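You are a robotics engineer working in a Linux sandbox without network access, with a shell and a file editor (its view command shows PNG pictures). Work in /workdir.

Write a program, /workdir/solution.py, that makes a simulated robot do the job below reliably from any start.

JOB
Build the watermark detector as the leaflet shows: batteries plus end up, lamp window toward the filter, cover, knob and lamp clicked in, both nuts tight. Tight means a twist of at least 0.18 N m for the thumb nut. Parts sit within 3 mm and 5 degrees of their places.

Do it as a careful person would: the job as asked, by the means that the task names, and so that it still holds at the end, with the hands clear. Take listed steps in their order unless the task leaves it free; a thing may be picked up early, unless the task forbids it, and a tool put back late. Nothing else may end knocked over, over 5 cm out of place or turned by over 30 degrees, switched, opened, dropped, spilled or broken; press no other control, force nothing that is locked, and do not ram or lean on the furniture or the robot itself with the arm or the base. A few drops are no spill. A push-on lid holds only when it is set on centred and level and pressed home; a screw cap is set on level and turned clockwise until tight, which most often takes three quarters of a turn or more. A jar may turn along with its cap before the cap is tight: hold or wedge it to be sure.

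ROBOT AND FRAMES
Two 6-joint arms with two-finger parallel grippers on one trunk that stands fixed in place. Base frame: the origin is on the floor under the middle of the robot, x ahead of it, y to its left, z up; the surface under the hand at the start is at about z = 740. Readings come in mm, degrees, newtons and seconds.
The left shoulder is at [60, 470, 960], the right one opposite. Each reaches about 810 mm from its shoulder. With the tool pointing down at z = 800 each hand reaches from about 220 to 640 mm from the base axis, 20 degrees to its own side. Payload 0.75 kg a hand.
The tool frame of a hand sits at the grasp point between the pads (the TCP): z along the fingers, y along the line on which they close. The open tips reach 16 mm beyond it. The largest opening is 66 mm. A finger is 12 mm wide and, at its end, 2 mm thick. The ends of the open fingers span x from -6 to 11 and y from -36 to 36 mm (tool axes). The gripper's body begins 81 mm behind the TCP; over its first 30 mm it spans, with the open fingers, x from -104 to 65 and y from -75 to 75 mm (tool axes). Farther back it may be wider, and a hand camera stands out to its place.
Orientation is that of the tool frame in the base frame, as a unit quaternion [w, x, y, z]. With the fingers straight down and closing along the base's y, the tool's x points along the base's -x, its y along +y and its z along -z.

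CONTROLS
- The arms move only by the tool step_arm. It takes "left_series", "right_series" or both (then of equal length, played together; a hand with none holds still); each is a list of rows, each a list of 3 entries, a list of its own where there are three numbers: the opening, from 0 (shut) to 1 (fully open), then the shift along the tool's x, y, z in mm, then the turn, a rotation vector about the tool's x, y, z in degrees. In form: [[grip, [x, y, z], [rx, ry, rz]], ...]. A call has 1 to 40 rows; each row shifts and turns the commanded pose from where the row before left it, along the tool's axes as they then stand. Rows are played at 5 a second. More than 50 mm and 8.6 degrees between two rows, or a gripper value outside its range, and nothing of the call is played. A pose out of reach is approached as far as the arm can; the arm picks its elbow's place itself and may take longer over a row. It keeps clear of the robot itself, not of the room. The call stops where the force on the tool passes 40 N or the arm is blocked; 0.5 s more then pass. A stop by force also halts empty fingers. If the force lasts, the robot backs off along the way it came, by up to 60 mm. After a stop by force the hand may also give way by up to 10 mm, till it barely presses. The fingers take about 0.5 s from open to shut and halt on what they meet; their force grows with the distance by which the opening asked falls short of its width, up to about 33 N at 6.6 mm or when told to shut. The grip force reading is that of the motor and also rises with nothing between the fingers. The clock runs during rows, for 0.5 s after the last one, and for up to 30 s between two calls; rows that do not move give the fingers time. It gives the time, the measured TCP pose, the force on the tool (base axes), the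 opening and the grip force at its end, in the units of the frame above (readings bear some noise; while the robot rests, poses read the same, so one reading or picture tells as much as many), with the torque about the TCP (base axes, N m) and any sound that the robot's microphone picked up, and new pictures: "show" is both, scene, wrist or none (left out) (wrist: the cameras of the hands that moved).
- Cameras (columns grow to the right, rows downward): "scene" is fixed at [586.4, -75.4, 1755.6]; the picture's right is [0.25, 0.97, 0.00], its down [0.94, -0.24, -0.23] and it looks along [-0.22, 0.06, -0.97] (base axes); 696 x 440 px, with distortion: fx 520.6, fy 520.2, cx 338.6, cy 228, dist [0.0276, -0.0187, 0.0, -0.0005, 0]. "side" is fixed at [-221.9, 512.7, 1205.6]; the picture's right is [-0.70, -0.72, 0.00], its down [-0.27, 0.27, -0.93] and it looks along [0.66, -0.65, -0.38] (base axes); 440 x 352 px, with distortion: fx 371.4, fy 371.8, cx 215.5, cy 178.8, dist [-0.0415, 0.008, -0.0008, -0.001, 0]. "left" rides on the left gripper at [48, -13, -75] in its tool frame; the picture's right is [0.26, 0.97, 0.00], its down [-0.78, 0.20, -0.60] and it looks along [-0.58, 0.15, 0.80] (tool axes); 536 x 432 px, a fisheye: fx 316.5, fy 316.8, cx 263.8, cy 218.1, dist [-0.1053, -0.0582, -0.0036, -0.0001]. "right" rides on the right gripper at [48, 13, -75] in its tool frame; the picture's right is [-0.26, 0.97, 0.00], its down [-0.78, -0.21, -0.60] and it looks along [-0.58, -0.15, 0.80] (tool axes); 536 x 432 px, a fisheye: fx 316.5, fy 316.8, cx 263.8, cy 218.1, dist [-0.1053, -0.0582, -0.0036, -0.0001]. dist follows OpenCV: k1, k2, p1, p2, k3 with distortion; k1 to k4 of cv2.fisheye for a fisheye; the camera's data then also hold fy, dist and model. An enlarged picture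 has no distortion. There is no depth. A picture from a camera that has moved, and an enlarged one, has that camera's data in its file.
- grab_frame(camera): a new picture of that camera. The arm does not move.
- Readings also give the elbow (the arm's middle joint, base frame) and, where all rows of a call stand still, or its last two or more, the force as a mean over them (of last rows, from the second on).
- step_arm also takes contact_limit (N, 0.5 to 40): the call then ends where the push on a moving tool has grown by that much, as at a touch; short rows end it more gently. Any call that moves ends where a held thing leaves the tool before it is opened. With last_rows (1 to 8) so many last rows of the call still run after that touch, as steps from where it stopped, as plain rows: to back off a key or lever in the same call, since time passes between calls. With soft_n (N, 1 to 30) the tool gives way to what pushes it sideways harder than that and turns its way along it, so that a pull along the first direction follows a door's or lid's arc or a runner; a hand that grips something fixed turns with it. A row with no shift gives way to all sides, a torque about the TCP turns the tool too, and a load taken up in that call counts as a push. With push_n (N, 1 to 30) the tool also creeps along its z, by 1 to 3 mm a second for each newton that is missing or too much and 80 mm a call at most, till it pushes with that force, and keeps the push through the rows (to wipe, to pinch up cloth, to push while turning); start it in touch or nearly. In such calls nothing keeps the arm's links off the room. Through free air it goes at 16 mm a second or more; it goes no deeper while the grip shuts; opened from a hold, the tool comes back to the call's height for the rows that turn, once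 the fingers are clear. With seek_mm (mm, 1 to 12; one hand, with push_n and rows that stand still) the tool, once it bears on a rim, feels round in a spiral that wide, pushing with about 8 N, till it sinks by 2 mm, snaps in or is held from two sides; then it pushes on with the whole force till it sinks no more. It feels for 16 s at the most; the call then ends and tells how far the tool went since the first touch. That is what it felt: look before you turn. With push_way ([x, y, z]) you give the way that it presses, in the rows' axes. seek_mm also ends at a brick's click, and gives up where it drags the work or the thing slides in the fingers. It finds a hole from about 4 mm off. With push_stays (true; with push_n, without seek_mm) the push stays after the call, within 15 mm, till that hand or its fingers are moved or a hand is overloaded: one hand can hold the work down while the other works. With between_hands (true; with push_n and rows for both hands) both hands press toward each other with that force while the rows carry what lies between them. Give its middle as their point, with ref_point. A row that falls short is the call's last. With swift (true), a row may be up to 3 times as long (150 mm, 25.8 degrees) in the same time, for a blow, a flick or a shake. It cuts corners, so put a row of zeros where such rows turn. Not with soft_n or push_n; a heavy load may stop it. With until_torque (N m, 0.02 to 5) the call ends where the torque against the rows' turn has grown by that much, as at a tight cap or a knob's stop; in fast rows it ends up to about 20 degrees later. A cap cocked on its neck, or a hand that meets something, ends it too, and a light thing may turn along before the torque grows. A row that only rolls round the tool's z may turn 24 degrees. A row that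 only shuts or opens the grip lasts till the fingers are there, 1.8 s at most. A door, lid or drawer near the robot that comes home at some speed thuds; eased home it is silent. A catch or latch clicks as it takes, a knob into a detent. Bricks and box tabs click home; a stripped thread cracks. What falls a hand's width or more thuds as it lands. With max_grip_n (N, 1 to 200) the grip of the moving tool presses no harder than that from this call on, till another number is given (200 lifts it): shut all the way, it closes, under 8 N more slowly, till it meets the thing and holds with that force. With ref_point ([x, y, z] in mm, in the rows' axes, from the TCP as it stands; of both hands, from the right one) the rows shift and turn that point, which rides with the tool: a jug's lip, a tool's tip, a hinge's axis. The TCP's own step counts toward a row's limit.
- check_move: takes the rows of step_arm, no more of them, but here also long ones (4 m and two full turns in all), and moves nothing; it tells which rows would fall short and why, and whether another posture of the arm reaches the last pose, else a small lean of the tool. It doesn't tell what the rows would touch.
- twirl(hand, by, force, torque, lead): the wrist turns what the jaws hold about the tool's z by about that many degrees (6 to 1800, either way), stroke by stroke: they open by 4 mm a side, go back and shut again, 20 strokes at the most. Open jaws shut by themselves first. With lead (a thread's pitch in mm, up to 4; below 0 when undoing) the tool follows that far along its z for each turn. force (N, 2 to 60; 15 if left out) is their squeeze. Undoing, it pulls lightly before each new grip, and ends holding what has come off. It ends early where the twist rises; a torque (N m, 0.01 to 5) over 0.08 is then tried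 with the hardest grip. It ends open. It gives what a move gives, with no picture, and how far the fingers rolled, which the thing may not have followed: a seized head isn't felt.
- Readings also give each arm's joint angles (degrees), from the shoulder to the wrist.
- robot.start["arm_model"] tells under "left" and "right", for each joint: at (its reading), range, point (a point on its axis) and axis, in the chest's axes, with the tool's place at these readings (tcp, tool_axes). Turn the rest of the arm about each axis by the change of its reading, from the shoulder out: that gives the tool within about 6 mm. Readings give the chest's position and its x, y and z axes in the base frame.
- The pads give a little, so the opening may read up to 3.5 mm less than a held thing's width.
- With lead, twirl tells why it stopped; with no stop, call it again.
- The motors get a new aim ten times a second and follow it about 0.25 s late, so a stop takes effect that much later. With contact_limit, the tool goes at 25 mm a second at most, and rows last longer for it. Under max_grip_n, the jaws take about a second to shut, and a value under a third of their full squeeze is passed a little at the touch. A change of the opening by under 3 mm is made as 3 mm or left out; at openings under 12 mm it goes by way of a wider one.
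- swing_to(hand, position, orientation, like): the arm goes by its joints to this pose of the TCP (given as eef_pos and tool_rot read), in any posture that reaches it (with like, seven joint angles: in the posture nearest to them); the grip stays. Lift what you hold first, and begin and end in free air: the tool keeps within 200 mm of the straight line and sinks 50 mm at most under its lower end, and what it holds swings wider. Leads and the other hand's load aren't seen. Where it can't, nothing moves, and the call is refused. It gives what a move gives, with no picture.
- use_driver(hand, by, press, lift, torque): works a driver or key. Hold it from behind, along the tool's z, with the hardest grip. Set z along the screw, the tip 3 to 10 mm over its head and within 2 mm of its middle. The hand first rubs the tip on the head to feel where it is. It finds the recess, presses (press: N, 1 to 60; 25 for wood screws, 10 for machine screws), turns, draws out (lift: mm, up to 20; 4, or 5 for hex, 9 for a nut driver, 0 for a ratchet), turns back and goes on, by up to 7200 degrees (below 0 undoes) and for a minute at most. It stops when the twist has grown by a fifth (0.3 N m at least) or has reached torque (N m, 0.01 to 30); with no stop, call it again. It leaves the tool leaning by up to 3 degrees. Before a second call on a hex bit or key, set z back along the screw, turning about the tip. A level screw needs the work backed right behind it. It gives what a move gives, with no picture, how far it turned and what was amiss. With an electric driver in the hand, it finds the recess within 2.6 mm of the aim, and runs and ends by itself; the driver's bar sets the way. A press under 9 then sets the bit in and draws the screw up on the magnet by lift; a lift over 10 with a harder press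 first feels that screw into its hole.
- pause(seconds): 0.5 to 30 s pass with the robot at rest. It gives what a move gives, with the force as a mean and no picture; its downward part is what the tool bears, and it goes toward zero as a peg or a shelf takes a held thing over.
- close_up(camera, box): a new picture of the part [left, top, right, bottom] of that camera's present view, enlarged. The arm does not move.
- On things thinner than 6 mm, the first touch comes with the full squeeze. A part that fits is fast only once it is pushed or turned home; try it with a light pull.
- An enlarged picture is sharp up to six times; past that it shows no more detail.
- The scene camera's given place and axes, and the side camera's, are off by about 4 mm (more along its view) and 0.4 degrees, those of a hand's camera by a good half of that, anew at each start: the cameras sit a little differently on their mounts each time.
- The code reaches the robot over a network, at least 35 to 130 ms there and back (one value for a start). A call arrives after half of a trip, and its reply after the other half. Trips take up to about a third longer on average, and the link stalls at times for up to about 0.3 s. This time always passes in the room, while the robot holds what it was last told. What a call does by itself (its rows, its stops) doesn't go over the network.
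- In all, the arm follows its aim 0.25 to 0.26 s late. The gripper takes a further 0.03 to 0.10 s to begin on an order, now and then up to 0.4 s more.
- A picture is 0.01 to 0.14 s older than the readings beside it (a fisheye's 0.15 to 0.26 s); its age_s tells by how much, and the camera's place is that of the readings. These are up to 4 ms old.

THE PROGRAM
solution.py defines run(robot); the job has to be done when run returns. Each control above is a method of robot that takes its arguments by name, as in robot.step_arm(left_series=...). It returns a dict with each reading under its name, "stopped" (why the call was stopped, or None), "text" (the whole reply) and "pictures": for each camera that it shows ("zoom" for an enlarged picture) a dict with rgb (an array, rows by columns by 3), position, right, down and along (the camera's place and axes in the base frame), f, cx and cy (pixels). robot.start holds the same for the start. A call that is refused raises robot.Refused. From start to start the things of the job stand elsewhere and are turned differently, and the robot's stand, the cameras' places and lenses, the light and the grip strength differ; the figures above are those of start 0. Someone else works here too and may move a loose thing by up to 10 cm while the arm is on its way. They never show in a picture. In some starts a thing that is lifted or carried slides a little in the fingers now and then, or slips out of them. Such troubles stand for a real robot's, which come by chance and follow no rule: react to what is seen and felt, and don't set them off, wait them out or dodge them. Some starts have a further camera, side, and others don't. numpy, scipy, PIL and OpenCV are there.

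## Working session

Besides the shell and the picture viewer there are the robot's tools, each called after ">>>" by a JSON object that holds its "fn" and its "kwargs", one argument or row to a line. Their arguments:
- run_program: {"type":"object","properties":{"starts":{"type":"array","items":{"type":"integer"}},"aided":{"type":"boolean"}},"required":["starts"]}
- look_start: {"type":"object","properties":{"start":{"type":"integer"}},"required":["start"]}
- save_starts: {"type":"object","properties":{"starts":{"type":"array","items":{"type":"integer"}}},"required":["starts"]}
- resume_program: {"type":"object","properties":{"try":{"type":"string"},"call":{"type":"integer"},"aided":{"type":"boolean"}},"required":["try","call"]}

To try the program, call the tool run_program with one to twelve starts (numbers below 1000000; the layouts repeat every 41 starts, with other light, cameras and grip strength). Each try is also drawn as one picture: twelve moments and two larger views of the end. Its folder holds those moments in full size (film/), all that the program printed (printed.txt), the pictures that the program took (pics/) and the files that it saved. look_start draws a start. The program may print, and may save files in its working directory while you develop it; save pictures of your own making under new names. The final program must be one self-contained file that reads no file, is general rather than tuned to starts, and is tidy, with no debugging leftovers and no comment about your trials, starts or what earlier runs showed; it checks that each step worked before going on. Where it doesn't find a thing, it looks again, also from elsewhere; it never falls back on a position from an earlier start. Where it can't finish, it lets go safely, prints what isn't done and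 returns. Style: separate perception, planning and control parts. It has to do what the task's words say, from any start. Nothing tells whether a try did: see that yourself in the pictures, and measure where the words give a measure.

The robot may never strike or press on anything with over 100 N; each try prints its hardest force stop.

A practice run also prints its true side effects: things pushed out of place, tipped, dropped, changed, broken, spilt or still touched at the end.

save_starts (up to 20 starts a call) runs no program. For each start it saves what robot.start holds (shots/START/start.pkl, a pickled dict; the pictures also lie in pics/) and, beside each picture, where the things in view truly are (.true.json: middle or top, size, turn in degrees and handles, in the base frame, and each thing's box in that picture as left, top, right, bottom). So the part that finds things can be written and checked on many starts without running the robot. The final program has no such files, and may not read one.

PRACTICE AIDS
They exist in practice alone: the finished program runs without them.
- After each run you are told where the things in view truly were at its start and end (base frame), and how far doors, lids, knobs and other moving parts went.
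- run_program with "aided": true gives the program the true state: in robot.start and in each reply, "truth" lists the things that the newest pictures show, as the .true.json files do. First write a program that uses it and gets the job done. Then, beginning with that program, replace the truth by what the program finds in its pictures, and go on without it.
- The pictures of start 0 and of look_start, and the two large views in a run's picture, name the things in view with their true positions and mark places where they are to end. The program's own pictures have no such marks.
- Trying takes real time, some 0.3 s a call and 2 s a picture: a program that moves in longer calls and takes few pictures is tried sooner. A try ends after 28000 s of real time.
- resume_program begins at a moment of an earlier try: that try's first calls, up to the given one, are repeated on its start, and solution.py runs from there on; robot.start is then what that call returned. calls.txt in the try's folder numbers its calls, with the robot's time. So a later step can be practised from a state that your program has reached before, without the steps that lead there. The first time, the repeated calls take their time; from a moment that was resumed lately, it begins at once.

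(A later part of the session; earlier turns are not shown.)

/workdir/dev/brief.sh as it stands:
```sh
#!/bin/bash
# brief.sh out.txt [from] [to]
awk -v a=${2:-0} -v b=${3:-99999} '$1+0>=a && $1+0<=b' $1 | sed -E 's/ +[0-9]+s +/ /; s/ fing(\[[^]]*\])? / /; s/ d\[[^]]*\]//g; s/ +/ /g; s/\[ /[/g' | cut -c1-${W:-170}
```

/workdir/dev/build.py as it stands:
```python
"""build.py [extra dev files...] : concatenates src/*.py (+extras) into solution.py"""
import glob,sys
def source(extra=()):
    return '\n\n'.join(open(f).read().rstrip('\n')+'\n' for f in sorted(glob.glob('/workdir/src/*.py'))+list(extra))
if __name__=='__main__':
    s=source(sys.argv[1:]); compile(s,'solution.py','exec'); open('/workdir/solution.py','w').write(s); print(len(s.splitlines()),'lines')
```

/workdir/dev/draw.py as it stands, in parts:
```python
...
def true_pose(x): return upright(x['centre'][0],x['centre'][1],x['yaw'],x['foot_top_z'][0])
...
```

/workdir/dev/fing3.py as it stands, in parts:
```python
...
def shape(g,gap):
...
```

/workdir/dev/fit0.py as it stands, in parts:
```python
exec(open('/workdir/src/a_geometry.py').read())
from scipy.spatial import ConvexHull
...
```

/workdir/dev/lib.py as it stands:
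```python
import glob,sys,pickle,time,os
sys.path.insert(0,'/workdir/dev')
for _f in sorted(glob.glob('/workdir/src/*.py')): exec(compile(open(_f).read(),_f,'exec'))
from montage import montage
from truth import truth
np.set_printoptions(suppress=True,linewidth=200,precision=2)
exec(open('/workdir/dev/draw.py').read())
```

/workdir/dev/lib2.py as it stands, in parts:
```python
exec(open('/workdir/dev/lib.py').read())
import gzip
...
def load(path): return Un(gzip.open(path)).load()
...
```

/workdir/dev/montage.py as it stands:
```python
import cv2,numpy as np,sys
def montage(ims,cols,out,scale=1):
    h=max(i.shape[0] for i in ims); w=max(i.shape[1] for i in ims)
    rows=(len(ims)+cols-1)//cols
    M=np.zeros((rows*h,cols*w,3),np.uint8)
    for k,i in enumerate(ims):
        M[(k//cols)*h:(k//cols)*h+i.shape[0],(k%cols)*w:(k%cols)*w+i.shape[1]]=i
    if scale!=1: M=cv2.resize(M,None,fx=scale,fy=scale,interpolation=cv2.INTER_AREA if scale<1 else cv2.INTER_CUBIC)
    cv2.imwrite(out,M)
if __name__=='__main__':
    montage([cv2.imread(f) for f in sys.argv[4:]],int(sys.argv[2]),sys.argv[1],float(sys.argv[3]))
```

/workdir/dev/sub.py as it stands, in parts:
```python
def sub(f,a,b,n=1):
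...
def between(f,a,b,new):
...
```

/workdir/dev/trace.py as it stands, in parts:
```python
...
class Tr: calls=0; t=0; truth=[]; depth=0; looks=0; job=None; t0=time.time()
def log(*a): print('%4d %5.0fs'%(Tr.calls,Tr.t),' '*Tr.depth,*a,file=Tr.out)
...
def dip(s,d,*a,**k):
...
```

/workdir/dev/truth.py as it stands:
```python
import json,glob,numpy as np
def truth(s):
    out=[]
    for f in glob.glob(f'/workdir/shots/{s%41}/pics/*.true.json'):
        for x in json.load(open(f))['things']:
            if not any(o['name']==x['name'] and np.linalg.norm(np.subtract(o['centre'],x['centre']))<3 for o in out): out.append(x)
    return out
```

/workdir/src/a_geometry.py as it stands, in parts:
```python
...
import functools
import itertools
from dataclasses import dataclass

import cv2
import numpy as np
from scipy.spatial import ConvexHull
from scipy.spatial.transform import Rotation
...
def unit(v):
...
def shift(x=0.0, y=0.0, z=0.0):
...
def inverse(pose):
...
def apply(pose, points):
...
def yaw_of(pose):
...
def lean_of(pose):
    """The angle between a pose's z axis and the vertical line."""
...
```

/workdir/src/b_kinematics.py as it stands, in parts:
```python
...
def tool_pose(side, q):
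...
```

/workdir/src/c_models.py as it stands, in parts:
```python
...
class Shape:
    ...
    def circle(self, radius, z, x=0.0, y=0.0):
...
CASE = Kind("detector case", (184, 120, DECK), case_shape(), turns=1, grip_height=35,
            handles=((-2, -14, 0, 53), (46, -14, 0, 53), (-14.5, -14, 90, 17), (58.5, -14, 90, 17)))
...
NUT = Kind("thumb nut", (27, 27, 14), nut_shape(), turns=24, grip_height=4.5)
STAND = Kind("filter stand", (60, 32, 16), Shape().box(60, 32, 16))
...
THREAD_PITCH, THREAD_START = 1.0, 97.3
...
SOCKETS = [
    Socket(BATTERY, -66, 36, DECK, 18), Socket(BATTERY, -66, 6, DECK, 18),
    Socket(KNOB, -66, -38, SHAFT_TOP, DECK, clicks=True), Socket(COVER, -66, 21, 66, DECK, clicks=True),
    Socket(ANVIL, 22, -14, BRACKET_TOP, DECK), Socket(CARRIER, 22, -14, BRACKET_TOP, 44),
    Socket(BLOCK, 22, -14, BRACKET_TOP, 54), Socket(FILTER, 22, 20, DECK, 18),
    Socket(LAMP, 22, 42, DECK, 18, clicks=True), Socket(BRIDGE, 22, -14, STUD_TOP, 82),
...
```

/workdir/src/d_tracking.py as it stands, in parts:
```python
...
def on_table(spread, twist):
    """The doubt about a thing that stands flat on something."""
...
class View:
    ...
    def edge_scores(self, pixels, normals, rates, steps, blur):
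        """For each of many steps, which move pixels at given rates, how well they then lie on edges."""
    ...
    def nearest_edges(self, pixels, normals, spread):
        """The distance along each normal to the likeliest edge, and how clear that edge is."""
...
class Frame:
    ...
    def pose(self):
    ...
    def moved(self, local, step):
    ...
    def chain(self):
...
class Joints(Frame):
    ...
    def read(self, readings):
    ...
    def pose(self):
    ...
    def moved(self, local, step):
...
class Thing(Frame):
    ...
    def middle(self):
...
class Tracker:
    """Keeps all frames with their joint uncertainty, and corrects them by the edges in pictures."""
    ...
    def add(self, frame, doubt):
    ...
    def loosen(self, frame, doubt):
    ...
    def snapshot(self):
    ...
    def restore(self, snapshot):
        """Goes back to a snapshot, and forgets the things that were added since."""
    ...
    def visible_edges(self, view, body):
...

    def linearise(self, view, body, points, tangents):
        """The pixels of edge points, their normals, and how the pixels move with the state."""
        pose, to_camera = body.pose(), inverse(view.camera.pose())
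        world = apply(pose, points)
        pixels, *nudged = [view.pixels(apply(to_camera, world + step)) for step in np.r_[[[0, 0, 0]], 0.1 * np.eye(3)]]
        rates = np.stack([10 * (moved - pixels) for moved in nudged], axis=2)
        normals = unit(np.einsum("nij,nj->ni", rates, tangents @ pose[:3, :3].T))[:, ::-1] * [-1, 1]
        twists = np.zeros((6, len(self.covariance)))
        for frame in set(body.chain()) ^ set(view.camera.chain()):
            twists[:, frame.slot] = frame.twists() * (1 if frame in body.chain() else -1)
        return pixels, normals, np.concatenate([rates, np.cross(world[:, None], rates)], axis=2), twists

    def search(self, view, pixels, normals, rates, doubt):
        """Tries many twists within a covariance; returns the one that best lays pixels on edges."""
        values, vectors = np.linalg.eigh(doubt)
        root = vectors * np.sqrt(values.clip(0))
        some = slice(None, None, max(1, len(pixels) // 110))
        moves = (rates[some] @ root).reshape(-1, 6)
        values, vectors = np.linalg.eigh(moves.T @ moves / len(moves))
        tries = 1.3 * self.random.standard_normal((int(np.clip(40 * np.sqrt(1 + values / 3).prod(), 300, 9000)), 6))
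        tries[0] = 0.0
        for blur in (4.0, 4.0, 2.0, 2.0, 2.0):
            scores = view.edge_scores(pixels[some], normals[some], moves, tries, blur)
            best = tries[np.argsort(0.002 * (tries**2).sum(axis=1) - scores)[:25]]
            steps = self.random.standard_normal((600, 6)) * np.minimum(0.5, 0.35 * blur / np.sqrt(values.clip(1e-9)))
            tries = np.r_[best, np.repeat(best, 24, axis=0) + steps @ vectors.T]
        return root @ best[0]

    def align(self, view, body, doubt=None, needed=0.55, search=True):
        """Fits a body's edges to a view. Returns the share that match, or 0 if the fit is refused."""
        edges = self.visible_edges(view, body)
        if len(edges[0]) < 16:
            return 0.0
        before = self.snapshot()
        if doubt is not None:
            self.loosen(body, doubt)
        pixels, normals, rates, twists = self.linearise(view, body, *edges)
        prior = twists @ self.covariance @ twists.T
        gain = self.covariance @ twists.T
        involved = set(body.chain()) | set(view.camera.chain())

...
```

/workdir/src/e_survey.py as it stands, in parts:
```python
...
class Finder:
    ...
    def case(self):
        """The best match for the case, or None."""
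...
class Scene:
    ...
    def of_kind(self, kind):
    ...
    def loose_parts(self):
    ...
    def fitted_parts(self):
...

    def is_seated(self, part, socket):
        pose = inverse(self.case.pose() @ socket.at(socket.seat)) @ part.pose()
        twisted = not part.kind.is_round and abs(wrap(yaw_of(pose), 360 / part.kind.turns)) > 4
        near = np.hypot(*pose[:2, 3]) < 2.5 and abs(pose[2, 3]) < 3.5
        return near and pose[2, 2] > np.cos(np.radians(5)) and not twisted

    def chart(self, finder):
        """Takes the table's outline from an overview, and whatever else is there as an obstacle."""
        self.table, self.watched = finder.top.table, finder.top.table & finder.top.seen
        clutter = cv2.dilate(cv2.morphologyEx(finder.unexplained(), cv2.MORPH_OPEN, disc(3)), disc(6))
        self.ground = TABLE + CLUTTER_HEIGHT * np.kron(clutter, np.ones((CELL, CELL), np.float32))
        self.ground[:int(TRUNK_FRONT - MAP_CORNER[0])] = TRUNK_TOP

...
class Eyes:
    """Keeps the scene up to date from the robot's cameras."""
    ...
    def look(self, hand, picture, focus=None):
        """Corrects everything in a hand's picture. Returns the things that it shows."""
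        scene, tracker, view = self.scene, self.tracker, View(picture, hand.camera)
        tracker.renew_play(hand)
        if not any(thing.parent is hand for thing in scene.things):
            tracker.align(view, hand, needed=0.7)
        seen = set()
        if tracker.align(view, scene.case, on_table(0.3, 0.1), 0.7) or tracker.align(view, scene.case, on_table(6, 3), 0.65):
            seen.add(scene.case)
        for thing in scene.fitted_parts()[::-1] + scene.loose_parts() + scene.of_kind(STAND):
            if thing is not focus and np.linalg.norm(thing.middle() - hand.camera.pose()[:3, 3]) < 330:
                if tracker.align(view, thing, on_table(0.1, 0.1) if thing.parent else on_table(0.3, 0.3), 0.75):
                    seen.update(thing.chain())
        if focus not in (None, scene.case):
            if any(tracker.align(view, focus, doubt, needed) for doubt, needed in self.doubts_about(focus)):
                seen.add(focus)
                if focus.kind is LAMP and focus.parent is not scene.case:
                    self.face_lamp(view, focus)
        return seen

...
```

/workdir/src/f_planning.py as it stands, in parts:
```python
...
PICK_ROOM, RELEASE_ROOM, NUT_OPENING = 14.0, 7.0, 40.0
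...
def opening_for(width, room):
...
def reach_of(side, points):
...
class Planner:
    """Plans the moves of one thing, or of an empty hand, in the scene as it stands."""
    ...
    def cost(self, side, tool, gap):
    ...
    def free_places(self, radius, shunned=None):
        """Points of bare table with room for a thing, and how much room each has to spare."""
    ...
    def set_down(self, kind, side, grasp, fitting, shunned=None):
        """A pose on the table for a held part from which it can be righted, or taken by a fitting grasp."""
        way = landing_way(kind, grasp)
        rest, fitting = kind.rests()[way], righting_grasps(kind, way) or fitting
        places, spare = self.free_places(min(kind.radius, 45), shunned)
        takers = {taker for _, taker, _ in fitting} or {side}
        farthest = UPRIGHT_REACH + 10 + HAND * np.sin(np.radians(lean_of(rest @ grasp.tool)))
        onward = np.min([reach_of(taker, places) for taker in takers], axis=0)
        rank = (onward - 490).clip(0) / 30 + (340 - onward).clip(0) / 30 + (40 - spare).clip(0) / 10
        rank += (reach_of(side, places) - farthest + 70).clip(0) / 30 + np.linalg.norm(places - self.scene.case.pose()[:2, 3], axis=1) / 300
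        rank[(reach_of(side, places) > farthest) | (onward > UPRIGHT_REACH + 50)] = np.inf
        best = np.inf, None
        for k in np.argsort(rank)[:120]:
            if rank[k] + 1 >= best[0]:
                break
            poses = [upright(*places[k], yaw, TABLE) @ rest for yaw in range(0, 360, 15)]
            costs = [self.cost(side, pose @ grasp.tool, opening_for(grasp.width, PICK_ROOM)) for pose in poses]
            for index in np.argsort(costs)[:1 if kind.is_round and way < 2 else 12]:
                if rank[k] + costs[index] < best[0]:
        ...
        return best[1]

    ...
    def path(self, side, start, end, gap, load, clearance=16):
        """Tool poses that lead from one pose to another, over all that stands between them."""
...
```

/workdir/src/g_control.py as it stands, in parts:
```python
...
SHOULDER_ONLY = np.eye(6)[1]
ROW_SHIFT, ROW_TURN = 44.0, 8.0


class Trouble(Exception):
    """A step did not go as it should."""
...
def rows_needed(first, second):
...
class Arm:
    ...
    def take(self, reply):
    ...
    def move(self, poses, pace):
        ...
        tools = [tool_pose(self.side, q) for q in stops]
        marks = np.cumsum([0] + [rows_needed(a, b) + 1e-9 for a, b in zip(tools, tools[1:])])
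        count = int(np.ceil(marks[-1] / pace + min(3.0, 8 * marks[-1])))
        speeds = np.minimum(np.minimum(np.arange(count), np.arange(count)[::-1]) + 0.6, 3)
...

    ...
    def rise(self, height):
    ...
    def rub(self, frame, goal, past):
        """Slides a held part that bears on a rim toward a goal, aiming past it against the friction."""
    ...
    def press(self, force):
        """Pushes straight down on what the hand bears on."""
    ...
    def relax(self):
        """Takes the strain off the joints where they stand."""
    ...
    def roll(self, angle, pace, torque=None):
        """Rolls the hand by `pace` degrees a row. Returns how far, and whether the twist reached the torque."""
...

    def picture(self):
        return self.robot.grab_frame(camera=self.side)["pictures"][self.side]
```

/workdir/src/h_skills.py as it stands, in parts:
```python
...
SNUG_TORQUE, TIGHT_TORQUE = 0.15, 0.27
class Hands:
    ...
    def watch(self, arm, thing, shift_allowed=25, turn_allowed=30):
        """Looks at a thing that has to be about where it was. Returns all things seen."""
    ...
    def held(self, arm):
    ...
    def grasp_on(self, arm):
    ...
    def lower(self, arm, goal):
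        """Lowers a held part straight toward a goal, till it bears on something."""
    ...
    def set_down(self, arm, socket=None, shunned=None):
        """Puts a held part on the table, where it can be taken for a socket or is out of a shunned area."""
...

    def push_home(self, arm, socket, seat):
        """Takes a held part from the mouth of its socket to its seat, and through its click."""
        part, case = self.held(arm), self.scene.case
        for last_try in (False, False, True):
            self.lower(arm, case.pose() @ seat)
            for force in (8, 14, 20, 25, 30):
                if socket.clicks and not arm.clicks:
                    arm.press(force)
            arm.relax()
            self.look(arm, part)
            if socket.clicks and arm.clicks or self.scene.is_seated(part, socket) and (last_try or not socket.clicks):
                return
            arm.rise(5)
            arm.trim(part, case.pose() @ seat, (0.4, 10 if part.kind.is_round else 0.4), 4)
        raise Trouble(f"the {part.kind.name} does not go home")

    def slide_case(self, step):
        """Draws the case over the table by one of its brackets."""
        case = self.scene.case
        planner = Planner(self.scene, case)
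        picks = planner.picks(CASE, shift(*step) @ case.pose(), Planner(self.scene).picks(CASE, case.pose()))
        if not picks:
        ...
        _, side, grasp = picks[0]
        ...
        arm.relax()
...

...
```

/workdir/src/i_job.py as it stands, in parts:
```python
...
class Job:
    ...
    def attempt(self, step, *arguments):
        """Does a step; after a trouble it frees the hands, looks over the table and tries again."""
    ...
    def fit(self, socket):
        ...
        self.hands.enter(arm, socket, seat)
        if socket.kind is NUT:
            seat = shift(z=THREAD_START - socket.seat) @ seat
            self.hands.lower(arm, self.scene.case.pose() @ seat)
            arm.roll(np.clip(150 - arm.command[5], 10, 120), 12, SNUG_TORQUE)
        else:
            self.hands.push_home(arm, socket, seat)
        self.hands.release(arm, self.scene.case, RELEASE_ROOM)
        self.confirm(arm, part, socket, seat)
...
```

```bash
cd /workdir; cat > dev/s4.py <<'E'
exec(open('/workdir/dev/lib2.py').read())
job,args=load('/workdir/runs/018_start7/st/0530_free_hand.pkl')
arm=args[0]; sc=job.scene; part=job.hands.held(arm)
P=Planner(sc,part)
for r in (45,35,25):
    pl,sp=P.free_places(r); print(r,len(pl),(reach_of('right',pl)<585).sum())
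print(sc.case.pose()[:3,3],sc.stale)
im=np.clip((P.obstacles.tight-740)*4+40,0,255).astype(np.uint8); im=cv2.cvtColor(im,cv2.COLOR_GRAY2BGR)
im[...,1]+= (cv2.resize(sc.watched,im.shape[1::-1],interpolation=0)*30*(im[...,1]<200)).astype(np.uint8)
cv2.circle(im,(int(-470+700),160),585,(0,0,255),2)
cv2.imwrite('/workdir/view/m.jpg',cv2.resize(im[200:950],None,fx=.6,fy=.6))
E
python3 dev/s4.py; head -30 runs/018_start7/calls.txt | cut -c1-150 | tail -8
```

```text
45 1133 284
35 1426 390
25 1709 470
[ 440.15 -178.05  739.8 ] True
23 32.0 s grab_frame
24 36.8 s step_arm
25 36.8 s grab_frame
26 40.9 s step_arm
27 40.9 s grab_frame
28 43.0 s step_arm
29 44.7 s step_arm
30 44.7 s grab_frame
```

View /workdir/view/m.jpg

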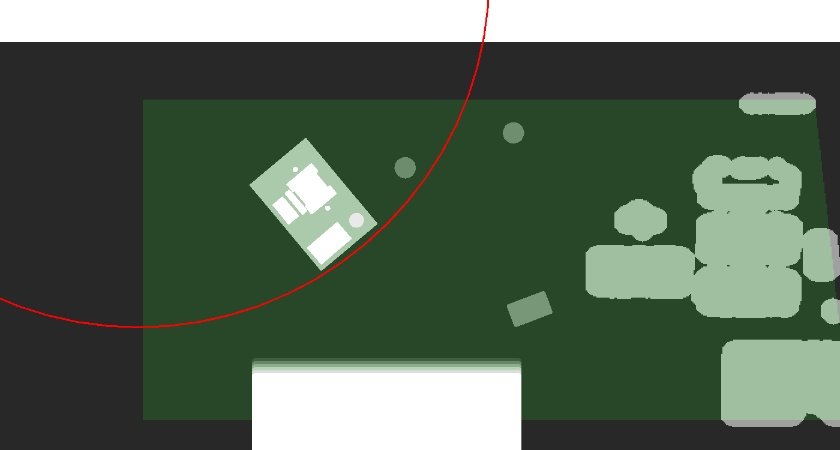

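```bash
cd /workdir; cp -r src /tmp/src018; cat dev/sub.py; sed -n 52,88p src/d_tracking.py; cat > /tmp/e.py <<'E'
import sys; sys.path.insert(0,'/workdir/dev')
from sub import *
sub('a_geometry','from scipy.spatial import ConvexHull','from scipy.linalg import block_diag\nfrom scipy.spatial import ConvexHull')
E

```

```text
def sub(f,a,b,n=1):
    s=open(f).read(); assert a in s,(f,a); open(f,'w').write(s.replace(a,b) if n==0 else s.replace(a,b,n))
def between(f,a,b,new):
    s=open(f).read(); i=s.index(a); j=s.index(b,i+1) if b else len(s); open(f,'w').write(s[:i]+new+s[j:])
        self.image = cv2.GaussianBlur(picture["rgb"].astype(np.float32), (0, 0), 0.8)
        self.focal = np.array([picture["f"], picture.get("fy", picture["f"])])
        self.centre = np.array([picture["cx"], picture["cy"]])
        self.dist = np.array(picture.get("dist", np.zeros(4)))
        self.fisheye = picture.get("model") == "fisheye"
        self.valid = np.zeros(self.image.shape[:2], bool)
        self.valid[4:-4, 4:-4] = True
        if self.fisheye:
            rows, columns = np.indices(self.valid.shape)
            self.valid &= np.hypot(columns - self.centre[0], rows - self.centre[1]) < 0.8 * self.focal[0]
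        self.grain = max(0.5, float(np.median(np.linalg.norm(self.slopes()[0], axis=2)[self.valid])))
        self._edge_maps = {}

    def slopes(self):
        return [cv2.Sobel(self.image, -1, 1 - k, k) / 8 for k in (0, 1)]

    def pixels(self, points):
        """Where points of the camera's frame show."""
        flat = points[:, :2] / np.maximum(points[:, 2:], 1.0)
        square = (flat**2).sum(axis=1, keepdims=True) + 1e-12
        if self.fisheye:
            angle = np.arctan(np.sqrt(square))
            bent = angle * np.polyval([*self.dist[::-1], 1.0], np.minimum(angle, 1.05) ** 2)
            flat = flat * bent / np.sqrt(square)
        else:
            flat = flat * np.polyval([self.dist[1], self.dist[0], 1.0], np.minimum(square, 1.5))
        return flat * self.focal + self.centre

    def project(self, points):
        return self.pixels(apply(inverse(self.camera.pose()), np.atleast_2d(points)))

    def cells(self, pixels):
        """Row and column indices, kept inside the picture."""
        whole = np.rint(pixels.clip(-1, 9999)).astype(np.int16)
        return whole[..., 1].clip(0, self.valid.shape[0] - 1), whole[..., 0].clip(0, self.valid.shape[1] - 1)

    def colours_at(self, points):
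```

```bash
cd /workdir; cat > /tmp/e.py <<'E'
import sys; sys.path.insert(0,'/workdir/dev')
from sub import *
A,D,Ev,F,G,H,J=['/workdir/src/%s.py'%n for n in 'a_geometry d_tracking e_survey f_planning g_control h_skills i_job'.split()]
sub(A,'from scipy.spatial import ConvexHull','from scipy.linalg import block_diag\nfrom scipy.spatial import ConvexHull')
sub(A,'import itertools\n','import itertools\nimport time\n')
between(D,'    def linearise(self',None,'''    def linearise(self, view, body, points, tangents):
        """The pixels of edge points, their normals, their rates with a twist, and its with the state."""
        pose, to_camera = body.pose(), inverse(view.camera.pose())
        world = apply(pose, points)
        pixels = view.pixels(apply(to_camera, world))
        nudged = [view.pixels(apply(to_camera, world + step)) for step in 0.1 * np.eye(3)]
        rates = np.stack([10 * (moved - pixels) for moved in nudged], axis=2)
        normals = unit(np.einsum("nij,nj->ni", rates, tangents @ pose[:3, :3].T))[:, ::-1] * [-1, 1]
        twists = np.zeros((6, len(self.covariance)))
        for frame in set(body.chain()) ^ set(view.camera.chain()):
            twists[:, frame.slot] = frame.twists() * (1 if frame in body.chain() else -1)
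        return pixels, normals, np.concatenate([rates, np.cross(world[:, None], rates)], axis=2), twists

    def linearise_all(self, view, edges):
        """The same for the edges of several bodies, each of which has a twist of its own."""
        pixels, normals, rates, twists = zip(*[self.linearise(view, body, *edges[body]) for body in edges])
        rates = block_diag(*[rate.reshape(-1, 6) for rate in rates]).reshape(-1, 2, 6 * len(edges))
        return np.concatenate(pixels), np.concatenate(normals), rates, np.concatenate(twists)

    def search(self, view, pixels, normals, rates, doubt):
        """Tries many twists within a covariance; returns the one that best lays pixels on edges."""
        values, vectors = np.linalg.eigh(doubt)
        root = vectors * np.sqrt(values.clip(0))
        some = slice(None, None, max(1, len(pixels) // 110))
        moves = (rates[some] @ root).reshape(-1, len(root))
        values, vectors = np.linalg.eigh(moves.T @ moves / len(moves))
        values, root, moves = values[-6:].clip(1e-9), root @ vectors[:, -6:], moves @ vectors[:, -6:]
        count = int(np.clip(40 * np.sqrt(1 + values / 3).prod(), 300, 9000))
        tries = np.r_[np.zeros((1, 6)), 1.3 * self.random.standard_normal((count, 6))]
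        for blur in (4.0, 4.0, 2.0, 2.0, 2.0):
            scores = view.edge_scores(pixels[some], normals[some], moves, tries, blur)
            best = tries[np.argsort(0.002 * (tries**2).sum(axis=1) - scores)[:25]]
            steps = self.random.standard_normal((600, 6)) * np.minimum(0.5, 0.35 * blur / np.sqrt(values))
            tries = np.r_[best, np.repeat(best, 24, axis=0) + steps]
        return root @ best[0]

    def edges_in(self, view, bodies):
        """The visible edges of those bodies that show enough of them."""
        edges = {body: self.visible_edges(view, body) for body in bodies}
        return {body: edges[body] for body in bodies if len(edges[body][0]) >= 16}

    def align(self, view, body, doubt=0.0, needed=0.55, search=True, riders=()):
        """Fits a body and its riders to a view. Returns the share of edges that match, or 0 if too few."""
        edges = self.edges_in(view, [body, *riders])
        if not edges:
            return 0.0
        before = self.snapshot()
        self.loosen(body, doubt)
        for rider in riders:
            self.loosen(rider, on_table(0.1, 0.1))
        pixels, normals, rates, twists = self.linearise_all(view, edges)
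        prior, gain = twists @ self.covariance @ twists.T, self.covariance @ twists.T
        involved = {*riders, *body.chain(), *view.camera.chain()}

        def move(pull, frames):
            for frame in frames:
                frame.local = frame.moved(before[1][frame], gain[frame.slot] @ pull)

        pull = np.zeros(len(prior))
        if search and (rates @ prior * rates).sum(axis=(1, 2)).mean() > 2.5**2:
            pull = np.linalg.pinv(prior, rcond=1e-14) @ self.search(view, pixels, normals, rates, prior)
        for k, spread in enumerate((2.5, 1.8, 1.3, 1.0, 0.8, 0.8)):
            move(pull, involved)
            if k in (0, 3):
                shown = self.edges_in(view, edges)
                edges.update(shown)
            pixels, normals, rates, _ = self.linearise_all(view, edges)
            offsets, clear = view.nearest_edges(pixels, normals, spread)
            rows = np.einsum("ni,nij->nj", normals, rates)
            noise = 0.4**2 + 0.15**2 * (rows.reshape(len(rows), -1, 6)[..., :3] ** 2).sum(axis=(1, 2))
            counts = np.array([len(points) for points, _ in edges.values()])
            weights = np.repeat(np.minimum(0.5, 50 / counts), counts) * clear / noise
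            weights /= (1 + (offsets / (1.5 * spread)) ** 2) ** 2
            information = rows.T @ (rows * weights[:, None])
            blend = np.linalg.inv(np.eye(len(prior)) + information @ prior)
            pull = blend @ (rows.T @ (weights * offsets) + information @ prior @ pull)
        share = np.mean((offsets**2 < 6 * noise) & (clear > 0.25))
        if not shown or share < needed or pull @ prior @ pull > 40 * np.sqrt(len(edges)):
            self.restore(before)
            return 0.0
        move(pull, self.frames)
        self.covariance -= gain @ blend @ information @ gain.T
        self.covariance = (self.covariance + self.covariance.T) / 2
        return share
''')
between(Ev,'        seen = set()\n','        if focus not in (None','''        seen, riders = set(), [part for part in scene.fitted_parts() if part is not focus]
        for doubt in (on_table(0.3, 0.1), on_table(6, 3)):
            if not seen and tracker.align(view, scene.case, doubt, 0.68, riders=riders):
                seen.add(scene.case)
        for thing in scene.loose_parts() + scene.of_kind(STAND):
            if thing is not focus and np.linalg.norm(thing.middle() - hand.camera.pose()[:3, 3]) < 330:
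                tracker.align(view, thing, on_table(0.3, 0.3), 0.75)
''')
E
python3 /tmp/e.py; cat > dev/t9.py <<'E'
import sys,glob
src=sys.argv[1]
exec(open('/workdir/dev/lib2.py').read().replace("exec(open('/workdir/dev/lib.py').read())",open('/workdir/dev/lib.py').read().replace('/workdir/src',src)))
out={}
t0=time.process_time()
for f in sorted(glob.glob('/workdir/runs/018_start*/st/look*.pkl')):
    scene,hand,focus,pic,truth=load(f)
    case=scene.case
    if not(focus and focus.parent is hand): continue
    if abs((inverse(case.pose())@focus.pose())[:2,3]).max()>100 or not scene.fitted_parts(): continue
    e=Eyes.__new__(Eyes); e.scene=scene; e.tracker=scene.tracker
    sh=[]; al=Tracker.align
    def a(s,v,b,*x,**k):
        r=al(s,v,b,*x,**k)
        if b is case: sh.append(r)
        return r
    Tracker.align=a; seen=e.look(hand,pic,focus); Tracker.align=al
    T=[x for x in truth if x['name']==focus.kind.name]; C=[x for x in truth if x['name']==CASE.name]
    if T and C:
        x=min(T,key=lambda x:np.linalg.norm(x['centre']-focus.middle()))
        out[f[14:-4]]=(focus.kind.name,apply(inverse(case.pose()),focus.middle())-apply(inverse(true_pose(C[0])),x['centre']),sh)
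print(len(out),time.process_time()-t0)
pickle.dump(out,open(sys.argv[2],'wb'))
E
(python3 dev/t9.py /tmp/src018 /tmp/o1.pkl & python3 dev/t9.py /workdir/src /tmp/o2.pkl; wait); cat > /tmp/c.py <<'E'
import pickle,numpy as np
np.set_printoptions(suppress=True,precision=2)
a,b=[pickle.load(open(f'/tmp/o{k}.pkl','rb')) for k in (1,2)]
for kind in dict.fromkeys(v[0] for v in a.values()):
    print(kind[:12].ljust(12),end=' ')
    for o in (a,b):
        E=np.array([v[1] for v in o.values() if v[0]==kind]); S=np.array([v[2][0] for v in o.values() if v[0]==kind]); print('sd',E.std(0),'z %.1f'%E[:,2].mean(),'sh %.2f %d'%(np.median(S),(S==0).sum()),end=' | ')
    print()
for k in a:
    if 'start12' in k and a[k][0]=='thumb nut': print(k,a[k][1:],b[k][1:])
E
python3 /tmp/c.py | sed 's/np.float64//g; s/array//g' | sed -E 's/(0\.[0-9]{2})[0-9]+/\1/g'
```

```text
539 186.765392494
539 179.600378855
battery      sd [0.6  0.62 0.6 ] z -0.3 sh 0.95 0 | sd [0.6  0.64 0.6 ] z -0.3 sh 0.94 0 | 
dimmer knob  sd [0.46 0.52 0.65] z 0.4 sh 0.95 0 | sd [0.46 0.54 0.65] z 0.4 sh 0.94 0 | 
battery cove sd [0.47 0.53 0.64] z -0.0 sh 0.96 2 | sd [0.48 0.53 0.64] z -0.0 sh 0.96 1 | 
anvil plate  sd [0.43 0.45 0.47] z 0.9 sh 0.95 0 | sd [0.43 0.45 0.46] z 0.9 sh 0.94 0 | 
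stamp carrie sd [0.33 0.49 0.35] z 0.8 sh 0.96 0 | sd [0.33 0.5  0.34] z 0.8 sh 0.95 0 | 
acrylic bloc sd [0.51 0.35 0.38] z 0.8 sh 0.96 0 | sd [0.5  0.35 0.38] z 0.8 sh 0.95 0 | 
orange filte sd [0.49 0.44 0.83] z 0.6 sh 0.93 0 | sd [0.51 0.44 0.83] z 0.6 sh 0.95 0 | 
plug-in lamp sd [0.48 0.59 1.2 ] z 0.8 sh 0.97 0 | sd [0.48 0.59 1.2 ] z 0.8 sh 0.98 0 | 
pressure bri sd [0.46 0.46 0.62] z 0.4 sh 1.00 2 | sd [0.46 0.45 0.62] z 0.4 sh 0.99 2 | 
thumb nut    sd [0.65 0.64 0.94] z -0.3 sh 0.92 1 | sd [0.65 0.6  0.62] z -0.3 sh 0.94 1 | 
018_start12/st/look0580 (([-1.17,  2.22, -2.3 ]), [(0.88)]) (([-0.63, -0.38,  0.24]), [(0.96)])
018_start12/st/look0582 (([-0.56,  1.41, -4.1 ]), [(0.92)]) (([-0.73, -0.91, -0.96]), [0.0, (0.96)])
018_start12/st/look0592 (([ 0.15,  0.31, -2.93]), [(0.76)]) (([ 0.14,  0.58, -1.4 ]), [(0.68)])
018_start12/st/look0659 (([-0.35,  0.4 ,  3.21]), [(0.83)]) (([ 0.27, -0.58, -0.22]), [(0.95)])
018_start12/st/look0661 (([-0.24, -0.59,  2.1 ]), [(0.95)]) (([ 0.06, -0.56,  1.52]), [(0.80)])
018_start12/st/look0664 (([ 0.62, -0.31,  2.67]), [(0.98)]) (([ 0.8 , -0.24,  2.7 ]), [(0.79)])
018_start12/st/look0667 (([-0.33,  0.61,  0.9 ]), [(1.0)]) (([-0.38,  0.65,  0.92]), [(0.95)])
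```

```bash
cd /workdir; for f in runs/*/out.txt; do grep -H -E -A3 'TEXT.*left the tool' $f | grep -E 'left the tool|lose' | cut -c1-150; done; echo; for f in runs/01[5678]*/out.txt; do grep -H -E 'look.* [a-z]+\[0.0, [01]\.[0-9]*[1-9]' $f | grep -E 'fing case' | sed -E 's/ +[0-9]+s +/ /; s/ +/ /g; s/fing case.*seen[0-9]+//' | grep -E '\[0.0, [01]\.[0-9]*[1-9]' | cut -c1-150; done
```

```text
runs/013_start0/out.txt: 205   270s    TEXT step_arm stopped in row 5 (right hand): the held thing left the tool; the commanded pose is now the measur
runs/013_start0/out.txt- 205   270s    TROUBLE stopped in row 5 (right hand): the held thing left the tool; the commanded pose is now the measured one
runs/016_start0/out.txt:  91   140s   TEXT step_arm stopped in row 7 (left hand): the held thing left the tool; the commanded pose is now the measured
runs/016_start0/out.txt-  91   140s   TROUBLE stopped in row 7 (left hand): the held thing left the tool; the commanded pose is now the measured one
runs/018_start2/out.txt: 179   264s   TEXT step_arm stopped in row 7 (right hand): the held thing left the tool; the commanded pose is now the measure
runs/018_start2/out.txt- 179   264s   TROUBLE stopped in row 7 (right hand): the held thing left the tool; the commanded pose is now the measured one
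runs/018_start2/out.txt- 180   265s   lose batte [ 379.09 -303.26  792.38]

runs/017_start23/out.txt: 609 look r  bridg[0.0, 0.95] d[-0.3 -0.1 -4.2 1.1 -0.3 0. ] incase[ 23.7 -17.4 120.1] lean1.7 yaw0.1 TRUE[ 23.9 -17.4] z118.
runs/018_start12/out.txt: 664 look r  nut[0.0, 0.94] d[ 1.4 0.7 2. 6.4 -13.8 0.1] incase[-20.3 -14.9 106.9] lean15.0 yaw14.2 TRUE[-19.5 -13.5] z101.0 
runs/018_start2/out.txt: 565 look r  bridg[0.0, 0.97] d[ 0. -0.3 -6.1 -1.1 0.3 0.3] incase[ 20. -14. 115.7] lean0.8 yaw0.5 TRUE[ 19.3 -14. ] z115.0 t1
```

```bash
cd /workdir; cat > dev/files.py <<'E'
import sys; sys.path.insert(0,'/workdir/dev')
from sub import *
A,B,C,D,Ev,F,G,H,J=['/workdir/src/%s.py'%n for n in 'a_geometry b_kinematics c_models d_tracking e_survey f_planning g_control h_skills i_job'.split()]
TR='/workdir/dev/trace.py'
E
cat > /tmp/e.py <<'E'
exec(open('/workdir/dev/files.py').read())
between(G,'    def picture(self):',None,'''    def picture(self):
        """A picture from the hand's camera that is not older than the arm's rest."""
        time.sleep(PICTURE_AGE)
        self.take(self.robot.grab_frame(camera=self.side))
        return self.reply["pictures"][self.side]
''')
sub(G,'ROW_SHIFT, ROW_TURN = 44.0, 8.0\n','ROW_SHIFT, ROW_TURN = 44.0, 8.0\nPICTURE_AGE = 0.4\n')
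sub(G,'''        marks = np.cumsum([0] + [rows_needed(a, b) + 1e-9 for a, b in zip(tools, tools[1:])])
''','''        lengths = [rows_needed(a, b) + 1e-9 for a, b in zip(tools, tools[1:])]
        marks = np.cumsum([0, *np.maximum(lengths, abs(np.diff(stops[:, 2])) / ROW_TURN)])
''')
sub(F,'''            costs = [self.cost(side, pose @ grasp.tool, opening_for(grasp.width, PICK_ROOM)) for pose in poses]
''','''            costs = [self.cost(side, shift(z=5) @ pose @ grasp.tool, opening_for(grasp.width, PICK_ROOM)) for pose in poses]
''')
between(Ev,'    def is_seated(','    def chart(','''    def is_seated(self, part, seat):
        pose = inverse(self.case.pose() @ seat) @ part.pose()
        twisted = not part.kind.is_round and abs(yaw_of(pose)) > 4
        return np.hypot(*pose[:2, 3]) < 2.5 and abs(pose[2, 3]) < 3.2 and lean_of(pose) < 8 and not twisted

''')
between(H,'    def push_home(','    def slide_case(','''    def push_home(self, arm, socket, seat):
        """Takes a held part from the mouth of its socket to its seat, and through its click."""
        part, case = self.held(arm), self.scene.case
        for tries in range(7):
            self.lower(arm, case.pose() @ seat)
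            for force in (8, 14, 20, 25, 30):
                if socket.clicks and not arm.clicks:
                    arm.press(force)
            arm.relax()
            self.watch(arm, part)
            if socket.clicks and arm.clicks or self.scene.is_seated(part, seat) and (tries > 2 or not socket.clicks):
                return
            if tries % 3 == 2:
                arm.rise(4)
            above = case.pose() @ seat
            above[2, 3] = part.pose()[2, 3]
            arm.rub(part, above, 0.3 + 0.4 * (tries % 3 == 1))
            arm.dip(5)
        raise Trouble(f"the {part.kind.name} does not go home")

''')
sub(J,'''        if socket.kind is NUT:
            seat = shift(z=THREAD_START - socket.seat) @ seat
            self.hands.lower(arm, self.scene.case.pose() @ seat)
            arm.roll(np.clip(150 - arm.command[5], 10, 120), 12, SNUG_TORQUE)
        else:
            self.hands.push_home(arm, socket, seat)
''','''        if socket.kind is NUT:
            seat = shift(z=THREAD_START - socket.seat) @ seat
        self.hands.push_home(arm, socket, seat)
        if socket.kind is NUT:
            arm.dip(3)
            arm.roll(np.clip(150 - arm.command[5], 10, 120), 12, SNUG_TORQUE)
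''')
E
python3 /tmp/e.py; python3 dev/s4.py >/dev/null; cat >> dev/s4.py <<'E'
print(P.set_down(part.kind,'right',job.hands.grasp_on(arm),[]))
E
python3 dev/s4.py | tail -4; grep -rn "grab_frame" dev/*.py runs/00[12]*/printed.txt | head -5; ls runs/018_start0 runs/018_start0/pics | head -30
```

```text
[[   0.97   -0.26    0.    512.  ]
 [   0.26    0.97    0.   -316.  ]
 [   0.      0.      1.    740.  ]
 [   0.      0.      0.      1.  ]]
dev/t7.py:11:    npic=sum(l.split()[-1] in('grab_frame','close_up') for l in open(d+'/calls.txt').readlines()[:n])
dev/trace.py:19:            if odd and n not in('grab_frame','close_up'): log('TEXT',n,' / '.join(odd)[:400])
runs/018_start0:
calls.txt
film
film.png
moves.pkl
out.txt
ov
pics
printed.txt
solution.py
st

runs/018_start0/pics:
000_left.json
000_left.png
000_right.json
000_right.png
000_scene.json
000_scene.png
000_side.json
000_side.png
003_scene.json
003_scene.png
004_zoom.json
004_zoom.png
005_zoom.json
005_zoom.png
006_zoom.json
006_zoom.png
007_zoom.jsongrep: runs/00[12]*/printed.txt: No such file or directory
```

```bash
cd /workdir; ls dev; cat > dev/exp.py <<'E'
def resume(path,robot):
    job,args=load(path)
    for arm in job.hands.arms.values(): arm.take(robot.start)
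    Tr.calls=int(os.path.basename(path)[:4]); return job
def experiment(robot):
    job=resume('/workdir/runs/018_start7/st/0478_fit.pkl',robot)
    log(list(robot.grab_frame(camera='right').keys()))
    for socket in SOCKETS[9:11]:
        job.attempt(job.fit,socket)
E
python3 dev/build.py dev/trace.py dev/exp.py; sed -n 476,480p runs/018_start7/calls.txt
```

```text
KEEP
arm1.py
ba1.py
base0.py
brief.sh
build.py
col1.py
draw.py
err1.pkl
err1.py
err2.pkl
err3.py
exp.py
files.py
fing1.py
fing2.py
fing3.py
fit0.py
geo1.py
geo2.py
kinfit.py
lag1.py
lag2.py
lag3.py
lag4.py
lag5.py
lag6.py
lib.py
lib2.py
measure1.py
montage.py
plot.py
s1.py
s2.py
s3.py
s4.py
sub.py
t1.py
t2.py
t3.py
t4.py
t5.py
t6.py
t7.py
t8.py
t9.py
trace.py
truth.py
v1.py
2442 lines
476 627.5 s step_arm
477 629.7 s step_arm
478 629.7 s grab_frame
479 635.1 s step_arm
480 635.2 s grab_frame
```

>>> {"fn": "resume_program", "kwargs": {
  "try": "018_start7",
  "call": 478,
  "aided": true
}}

```text
start 7: the program ran to its end; ended at 636 s after 3 calls; force stops 0; side effects: none; picture: runs/019_start7/film.png
truly, at the start (base frame, mm): detector case middle [534.0, -73.0, 792.0], turned -139.0 degrees; anvil plate middle [633.0, -341.0, 746.0], turned -6.0 degrees; stamp carrier middle [334.0, -304.0, 745.0], turned -69.0 degrees; acrylic block middle [349.0, -130.0, 754.0], turned 38.0 degrees; pressure bridge middle [487.0, -304.0, 744.0], turned -150.0 degrees; battery middle [364.0, 134.0, 765.0], turned 126.0 degrees; battery middle [524.0, 142.0, 765.0], turned 152.0 degrees; orange filter middle [601.0, 190.0, 775.0], turned -68.0 degrees; thumb nut middle [309.0, 158.0, 747.0], turned -51.0 degrees; thumb nut middle [371.0, -23.0, 747.0], turned -150.0 degrees; battery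 cover middle [463.0, 255.0, 760.0], turned -88.0 degrees; plug-in lamp middle [500.0, -215.0, 766.0], turned 86.0 degrees; dimmer knob middle [356.0, 78.0, 748.0], turned -84.0 degrees
truly, at the end (base frame, mm): detector case middle [433.0, -174.0, 792.0], turned -139.0 degrees; anvil plate middle [408.0, -177.0, 778.0], turned 41.0 degrees; stamp carrier middle [408.0, -178.0, 789.0], turned -139.0 degrees; acrylic block middle [407.0, -178.0, 808.0], turned 41.0 degrees; pressure bridge middle [487.0, -304.0, 744.0], turned -150.0 degrees; battery middle [505.0, -157.0, 783.0], turned 88.0 degrees; battery middle [487.0, -135.0, 783.0], turned 39.0 degrees; orange filter middle [429.0, -202.0, 789.0], turned 42.0 degrees; thumb nut middle [309.0, 158.0, 747.0], turned -51.0 degrees; thumb nut middle [371.0, -23.0, 747.0], turned -150.0 degrees; battery cover middle [496.0, -146.0, 792.0], turned 41.0 degrees; plug-in lamp middle [444.0, -220.0, 784.0], turned -139.0 degrees; dimmer knob middle [458.0, -102.0, 780.0], turned -146.0 degrees; detector leaflet middle [796.0, -47.0, 873.0], turned -89.0 degrees
EXC )
                                       ~~~~~~~~~~~~~~^^^^^^^^^^^^^^^^^^
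  File "solution.py", line 1590, in joint_readings
    rough = np.delete(reply[f"{side}_joint angles"], 2) * [mirror, 1, 1, mirror, 1, mirror]
                      ~~~~~^^^^^^^^^^^^^^^^^^^^^^^^
KeyError: 'right_joint angles'
```

```bash
cd /workdir; head -3 runs/019_start7/out.txt | cut -c1-400; cat > /tmp/e.py <<'E'
exec(open('/workdir/dev/files.py').read())
between(G,'    def picture(self):',None,'''    def picture(self):
        """A picture from the hand's camera that is not older than the arm's rest."""
        time.sleep(PICTURE_AGE)
        return self.robot.grab_frame(camera=self.side)["pictures"][self.side]
''')
E
python3 /tmp/e.py; cat > dev/s5.py <<'E'
exec(open('/workdir/dev/lib2.py').read())
import collections
R=collections.defaultdict(list)
for f in sorted(glob.glob('/workdir/runs/018_start*/st/look*.pkl')):
    scene,hand,focus,pic,truth=load(f)
    P=shift(*pic['position']); P[:3,:3]=np.c_[pic['right'],pic['down'],pic['along']]
    R[f[14:25],hand.side].append((f[-8:-4],(inverse(tool_pose(hand.side,hand.joints.readings))@P)[:3,3],hand.joints.readings))
n=0
for k,v in R.items():
    m=np.median([x[1] for x in v],axis=0); n+=len(v)
    for x in v:
        if np.linalg.norm(x[1]-m)>0.9: print(k,x[0],x[1]-m,x[2].round())
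print(n)
E
python3 dev/s5.py | tail -30
```

```text
 479     0s  ['stopped', 'text', 'taken', 'truth', 'pictures']
 479     0s  FIT bridg
 479     0s   TAKE right bridg w44 lean0 direct1
('018_start8/', 'right') 0525 [ 1.08  1.13 -0.2 ] [  49.   38.   73.    1.   67. -150.]
('018_start8/', 'right') 0531 [ 1.09  0.84 -0.18] [  49.   38.   74.    1.   67. -149.]
('018_start8/', 'right') 0539 [ 0.73  1.2  -0.03] [  49.   35.   70.    2.   73. -148.]
('018_start8/', 'right') 0541 [0.89 1.07 0.19] [  49.   37.   73.    2.   68. -148.]
('018_start8/', 'right') 0548 [0.99 1.24 0.12] [  49.   38.   74.    2.   67. -149.]
('018_start8/', 'right') 0609 [-0.22  1.51 -0.1 ] [ 54.  24.  92.   3.  66. 125.]
('018_start8/', 'right') 0612 [ 1.19  1.35 -0.07] [  55.   22.   93.    1.   63. -148.]
('018_start8/', 'right') 0614 [ 0.88  1.23 -0.17] [  54.   25.   95.    1.   58. -148.]
('018_start8/', 'right') 0621 [ 0.95  0.86 -0.46] [  54.   25.   96.    2.   58. -150.]
('018_start8/', 'right') 0632 [ 0.96  1.17 -0.08] [  54.   25.   96.    2.   57. -149.]
('018_start8/', 'right') 0639 [0.82 1.18 0.14] [  54.   25.   96.    1.   57. -150.]
('018_start8/', 'right') 0648 [ 0.91  1.06 -0.05] [  54.   25.   96.    2.   58. -149.]
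('018_start8/', 'right') 0656 [-0.45  1.24  0.  ] [ 54.  22.  94.   1.  63. 119.]
('018_start8/', 'right') 0659 [ 1.    1.03 -0.13] [  55.   21.   94.    2.   63. -148.]
('018_start8/', 'right') 0661 [0.85 1.27 0.18] [  54.   24.   96.    1.   58. -148.]
('018_start8/', 'right') 0669 [0.91 1.05 0.02] [  54.   24.   97.    2.   58. -150.]
('018_start8/', 'right') 0678 [ 0.92  1.24 -0.07] [  54.   25.   97.    2.   57. -149.]
('018_start8/', 'right') 0686 [ 1.1   0.61 -0.1 ] [  54.   21.   93.    2.   64. -113.]
('018_start8/', 'right') 0689 [1.05 1.1  0.01] [  49.   35.   72.    1.   73. -148.]
('018_start8/', 'right') 0691 [ 0.82  1.15 -0.19] [  49.   37.   75.    2.   67. -148.]
('018_start8/', 'right') 0702 [ 1.02  1.31 -0.14] [  49.   34.   73.    1.   71. -148.]
('018_start8/', 'right') 0704 [0.67 1.56 0.08] [  49.   36.   75.    1.   66. -149.]
('018_start8/', 'right') 0715 [ 1.06  0.5  -0.16] [ 49.  33.  72.   1.  72. -93.]
('018_start8/', 'right') 0718 [0.92 1.03 0.04] [  54.   21.   94.    1.   63. -148.]
('018_start8/', 'right') 0720 [ 0.95  1.54 -0.08] [  54.   24.   97.    1.   58. -148.]
('018_start8/', 'right') 0728 [ 0.83  1.21 -0.2 ] [  54.   20.   94.    1.   63. -143.]
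('018_start8/', 'right') 0731 [1.17 0.96 0.31] [  49.   34.   72.    1.   72. -148.]
('018_start8/', 'right') 0733 [ 0.97  1.3  -0.09] [  49.   37.   75.    1.   67. -148.]
('018_start8/', 'right') 0741 [ 1.06  0.95 -0.07] [  49.   33.   72.    1.   72. -133.]
1753
```

```bash
cd /workdir; cat > /tmp/e.py <<'E'
exec(open('/workdir/dev/files.py').read())
between(G,'    def picture(self):',None,'''    def picture(self):
        """A picture from the hand's camera, which lags, once the arm has come to rest."""
        self.take(self.robot.pause(seconds=0.5))
        return self.robot.grab_frame(camera=self.side)["pictures"][self.side]
''')
sub(G,'PICTURE_AGE = 0.4\n',''); sub(A,'import time\n','')
E
python3 /tmp/e.py; sed -i '/grab_frame/d' dev/exp.py; python3 dev/build.py dev/trace.py dev/exp.py
```

```text
2438 lines
```

>>> {"fn": "resume_program", "kwargs": {
  "try": "018_start7",
  "call": 478,
  "aided": true
}}

```text
start 7: the program ran to its end; ended at 656 s after 17 calls; force stops 0; side effects: none; picture: runs/020_start7/film.png
truly, at the start (base frame, mm): detector case middle [534.0, -73.0, 792.0], turned -139.0 degrees; anvil plate middle [633.0, -341.0, 746.0], turned -6.0 degrees; stamp carrier middle [334.0, -304.0, 745.0], turned -69.0 degrees; acrylic block middle [349.0, -130.0, 754.0], turned 38.0 degrees; pressure bridge middle [487.0, -304.0, 744.0], turned -150.0 degrees; battery middle [364.0, 134.0, 765.0], turned 126.0 degrees; battery middle [524.0, 142.0, 765.0], turned 152.0 degrees; orange filter middle [601.0, 190.0, 775.0], turned -68.0 degrees; thumb nut middle [309.0, 158.0, 747.0], turned -51.0 degrees; thumb nut middle [371.0, -23.0, 747.0], turned -150.0 degrees; battery cover middle [463.0, 255.0, 760.0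], turned -88.0 degrees; plug-in lamp middle [500.0, -215.0, 766.0], turned 86.0 degrees; dimmer knob middle [356.0, 78.0, 748.0], turned -84.0 degrees
truly, at the end (base frame, mm): detector case middle [433.0, -174.0, 792.0], turned -139.0 degrees; anvil plate middle [408.0, -177.0, 778.0], turned 41.0 degrees; stamp carrier middle [408.0, -178.0, 789.0], turned -139.0 degrees; acrylic block middle [407.0, -178.0, 808.0], turned 41.0 degrees; pressure bridge middle [486.0, -304.0, 744.0], turned -150.0 degrees; orange filter middle [429.0, -202.0, 789.0], turned 42.0 degrees; thumb nut middle [309.0, 158.0, 747.0], turned -51.0 degrees; thumb nut middle [371.0, -23.0, 747.0], turned -150.0 degrees; battery cover middle [496.0, -146.0, 792.0], turned 41.0 degrees; plug-in lamp middle [444.0, -220.0, 784.0], turned -139.0 degrees; dimmer knob middle [458.0, -102.0, 780.0], turned -146.0 degrees
trouble: stopped in row 6 (right hand): the held thing left the tool; the commanded pose is now the measured one
EXC tion.py", line 63, in apply
    return np.asarray(points, float) @ pose[:3, :3].T + pose[:3, 3]
           ~~~~~~~~~~~~~~~~~~~~~~~~~~^~~~~~~~~~~~~~~~
ValueError: matmul: Input operand 1 has a mismatch in its core dimension 0, with gufunc signature (n?,k),(k,m?)->(n?,m?) (size 3 is different from 0)
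```

```bash
cd /workdir; W=170 dev/brief.sh runs/020_start7/out.txt 492 | grep -v -E 'fingers'
```

```text
 495 Traceback (most recent call last):
 495 END real 40 cpu 5
```

```bash
cd /workdir; head -16 runs/020_start7/out.txt | cut -c1-150; grep -E '^  File' runs/020_start7/out.txt | tail -6
```

```text
 478     0s  FIT bridg
 478     0s   TAKE right bridg w44 lean0 direct1
 481   636s    look r fing[0.95] case[0.9] d[-0.4  0.9  0.5] seen2 bridg[0.99] d[-0.  -0.2 -1.   0.2 -0.5 -0.1]
 482   638s    trim [-0.38 -1.24  0.07] -> [-0.38 -1.24  0.07] n 0 h 0.1
 485   641s    look r fing[0.95] case[0.83] d[-0.4 -1.2 -0.3] seen2 bridg[0.99] d[ 0.3  0.3  0.3  0.   0.  -0. ]
 486   642s    trim [0.1  0.9  0.13] -> [-0.12  0.47  0.1 ] n 1 h 1.3
 487   644s    fingers 0 -> 43.1 F [-0.3 -0.6  3.2]
 488   645s   TEXT step_arm stopped in row 6 (right hand): the held thing left the tool; the commanded pose is now the measured one
 488   645s   TROUBLE stopped in row 6 (right hand): the held thing left the tool; the commanded pose is now the measured one
 488   645s  FREE_HAND right
 489   646s   lose bridg [ 492.   -308.99  773.08]
 490   649s  SURVEY
 495   654s  Traceback (most recent call last):
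  File "solution.py", line 2426, in run
    try: (globals().get('experiment') or _run)(Tr.robot)
         ~~~~~~~~~~~~~~~~~~~~~~~~~~~~~~~~~~~~~^^^^^^^^^^
  File "solution.py", line 1176, in find_parts
  File "solution.py", line 1062, in parts
  File "solution.py", line 1049, in matches_at
  File "solution.py", line 1011, in match
  File "solution.py", line 747, in colour_score
  File "solution.py", line 63, in apply
```

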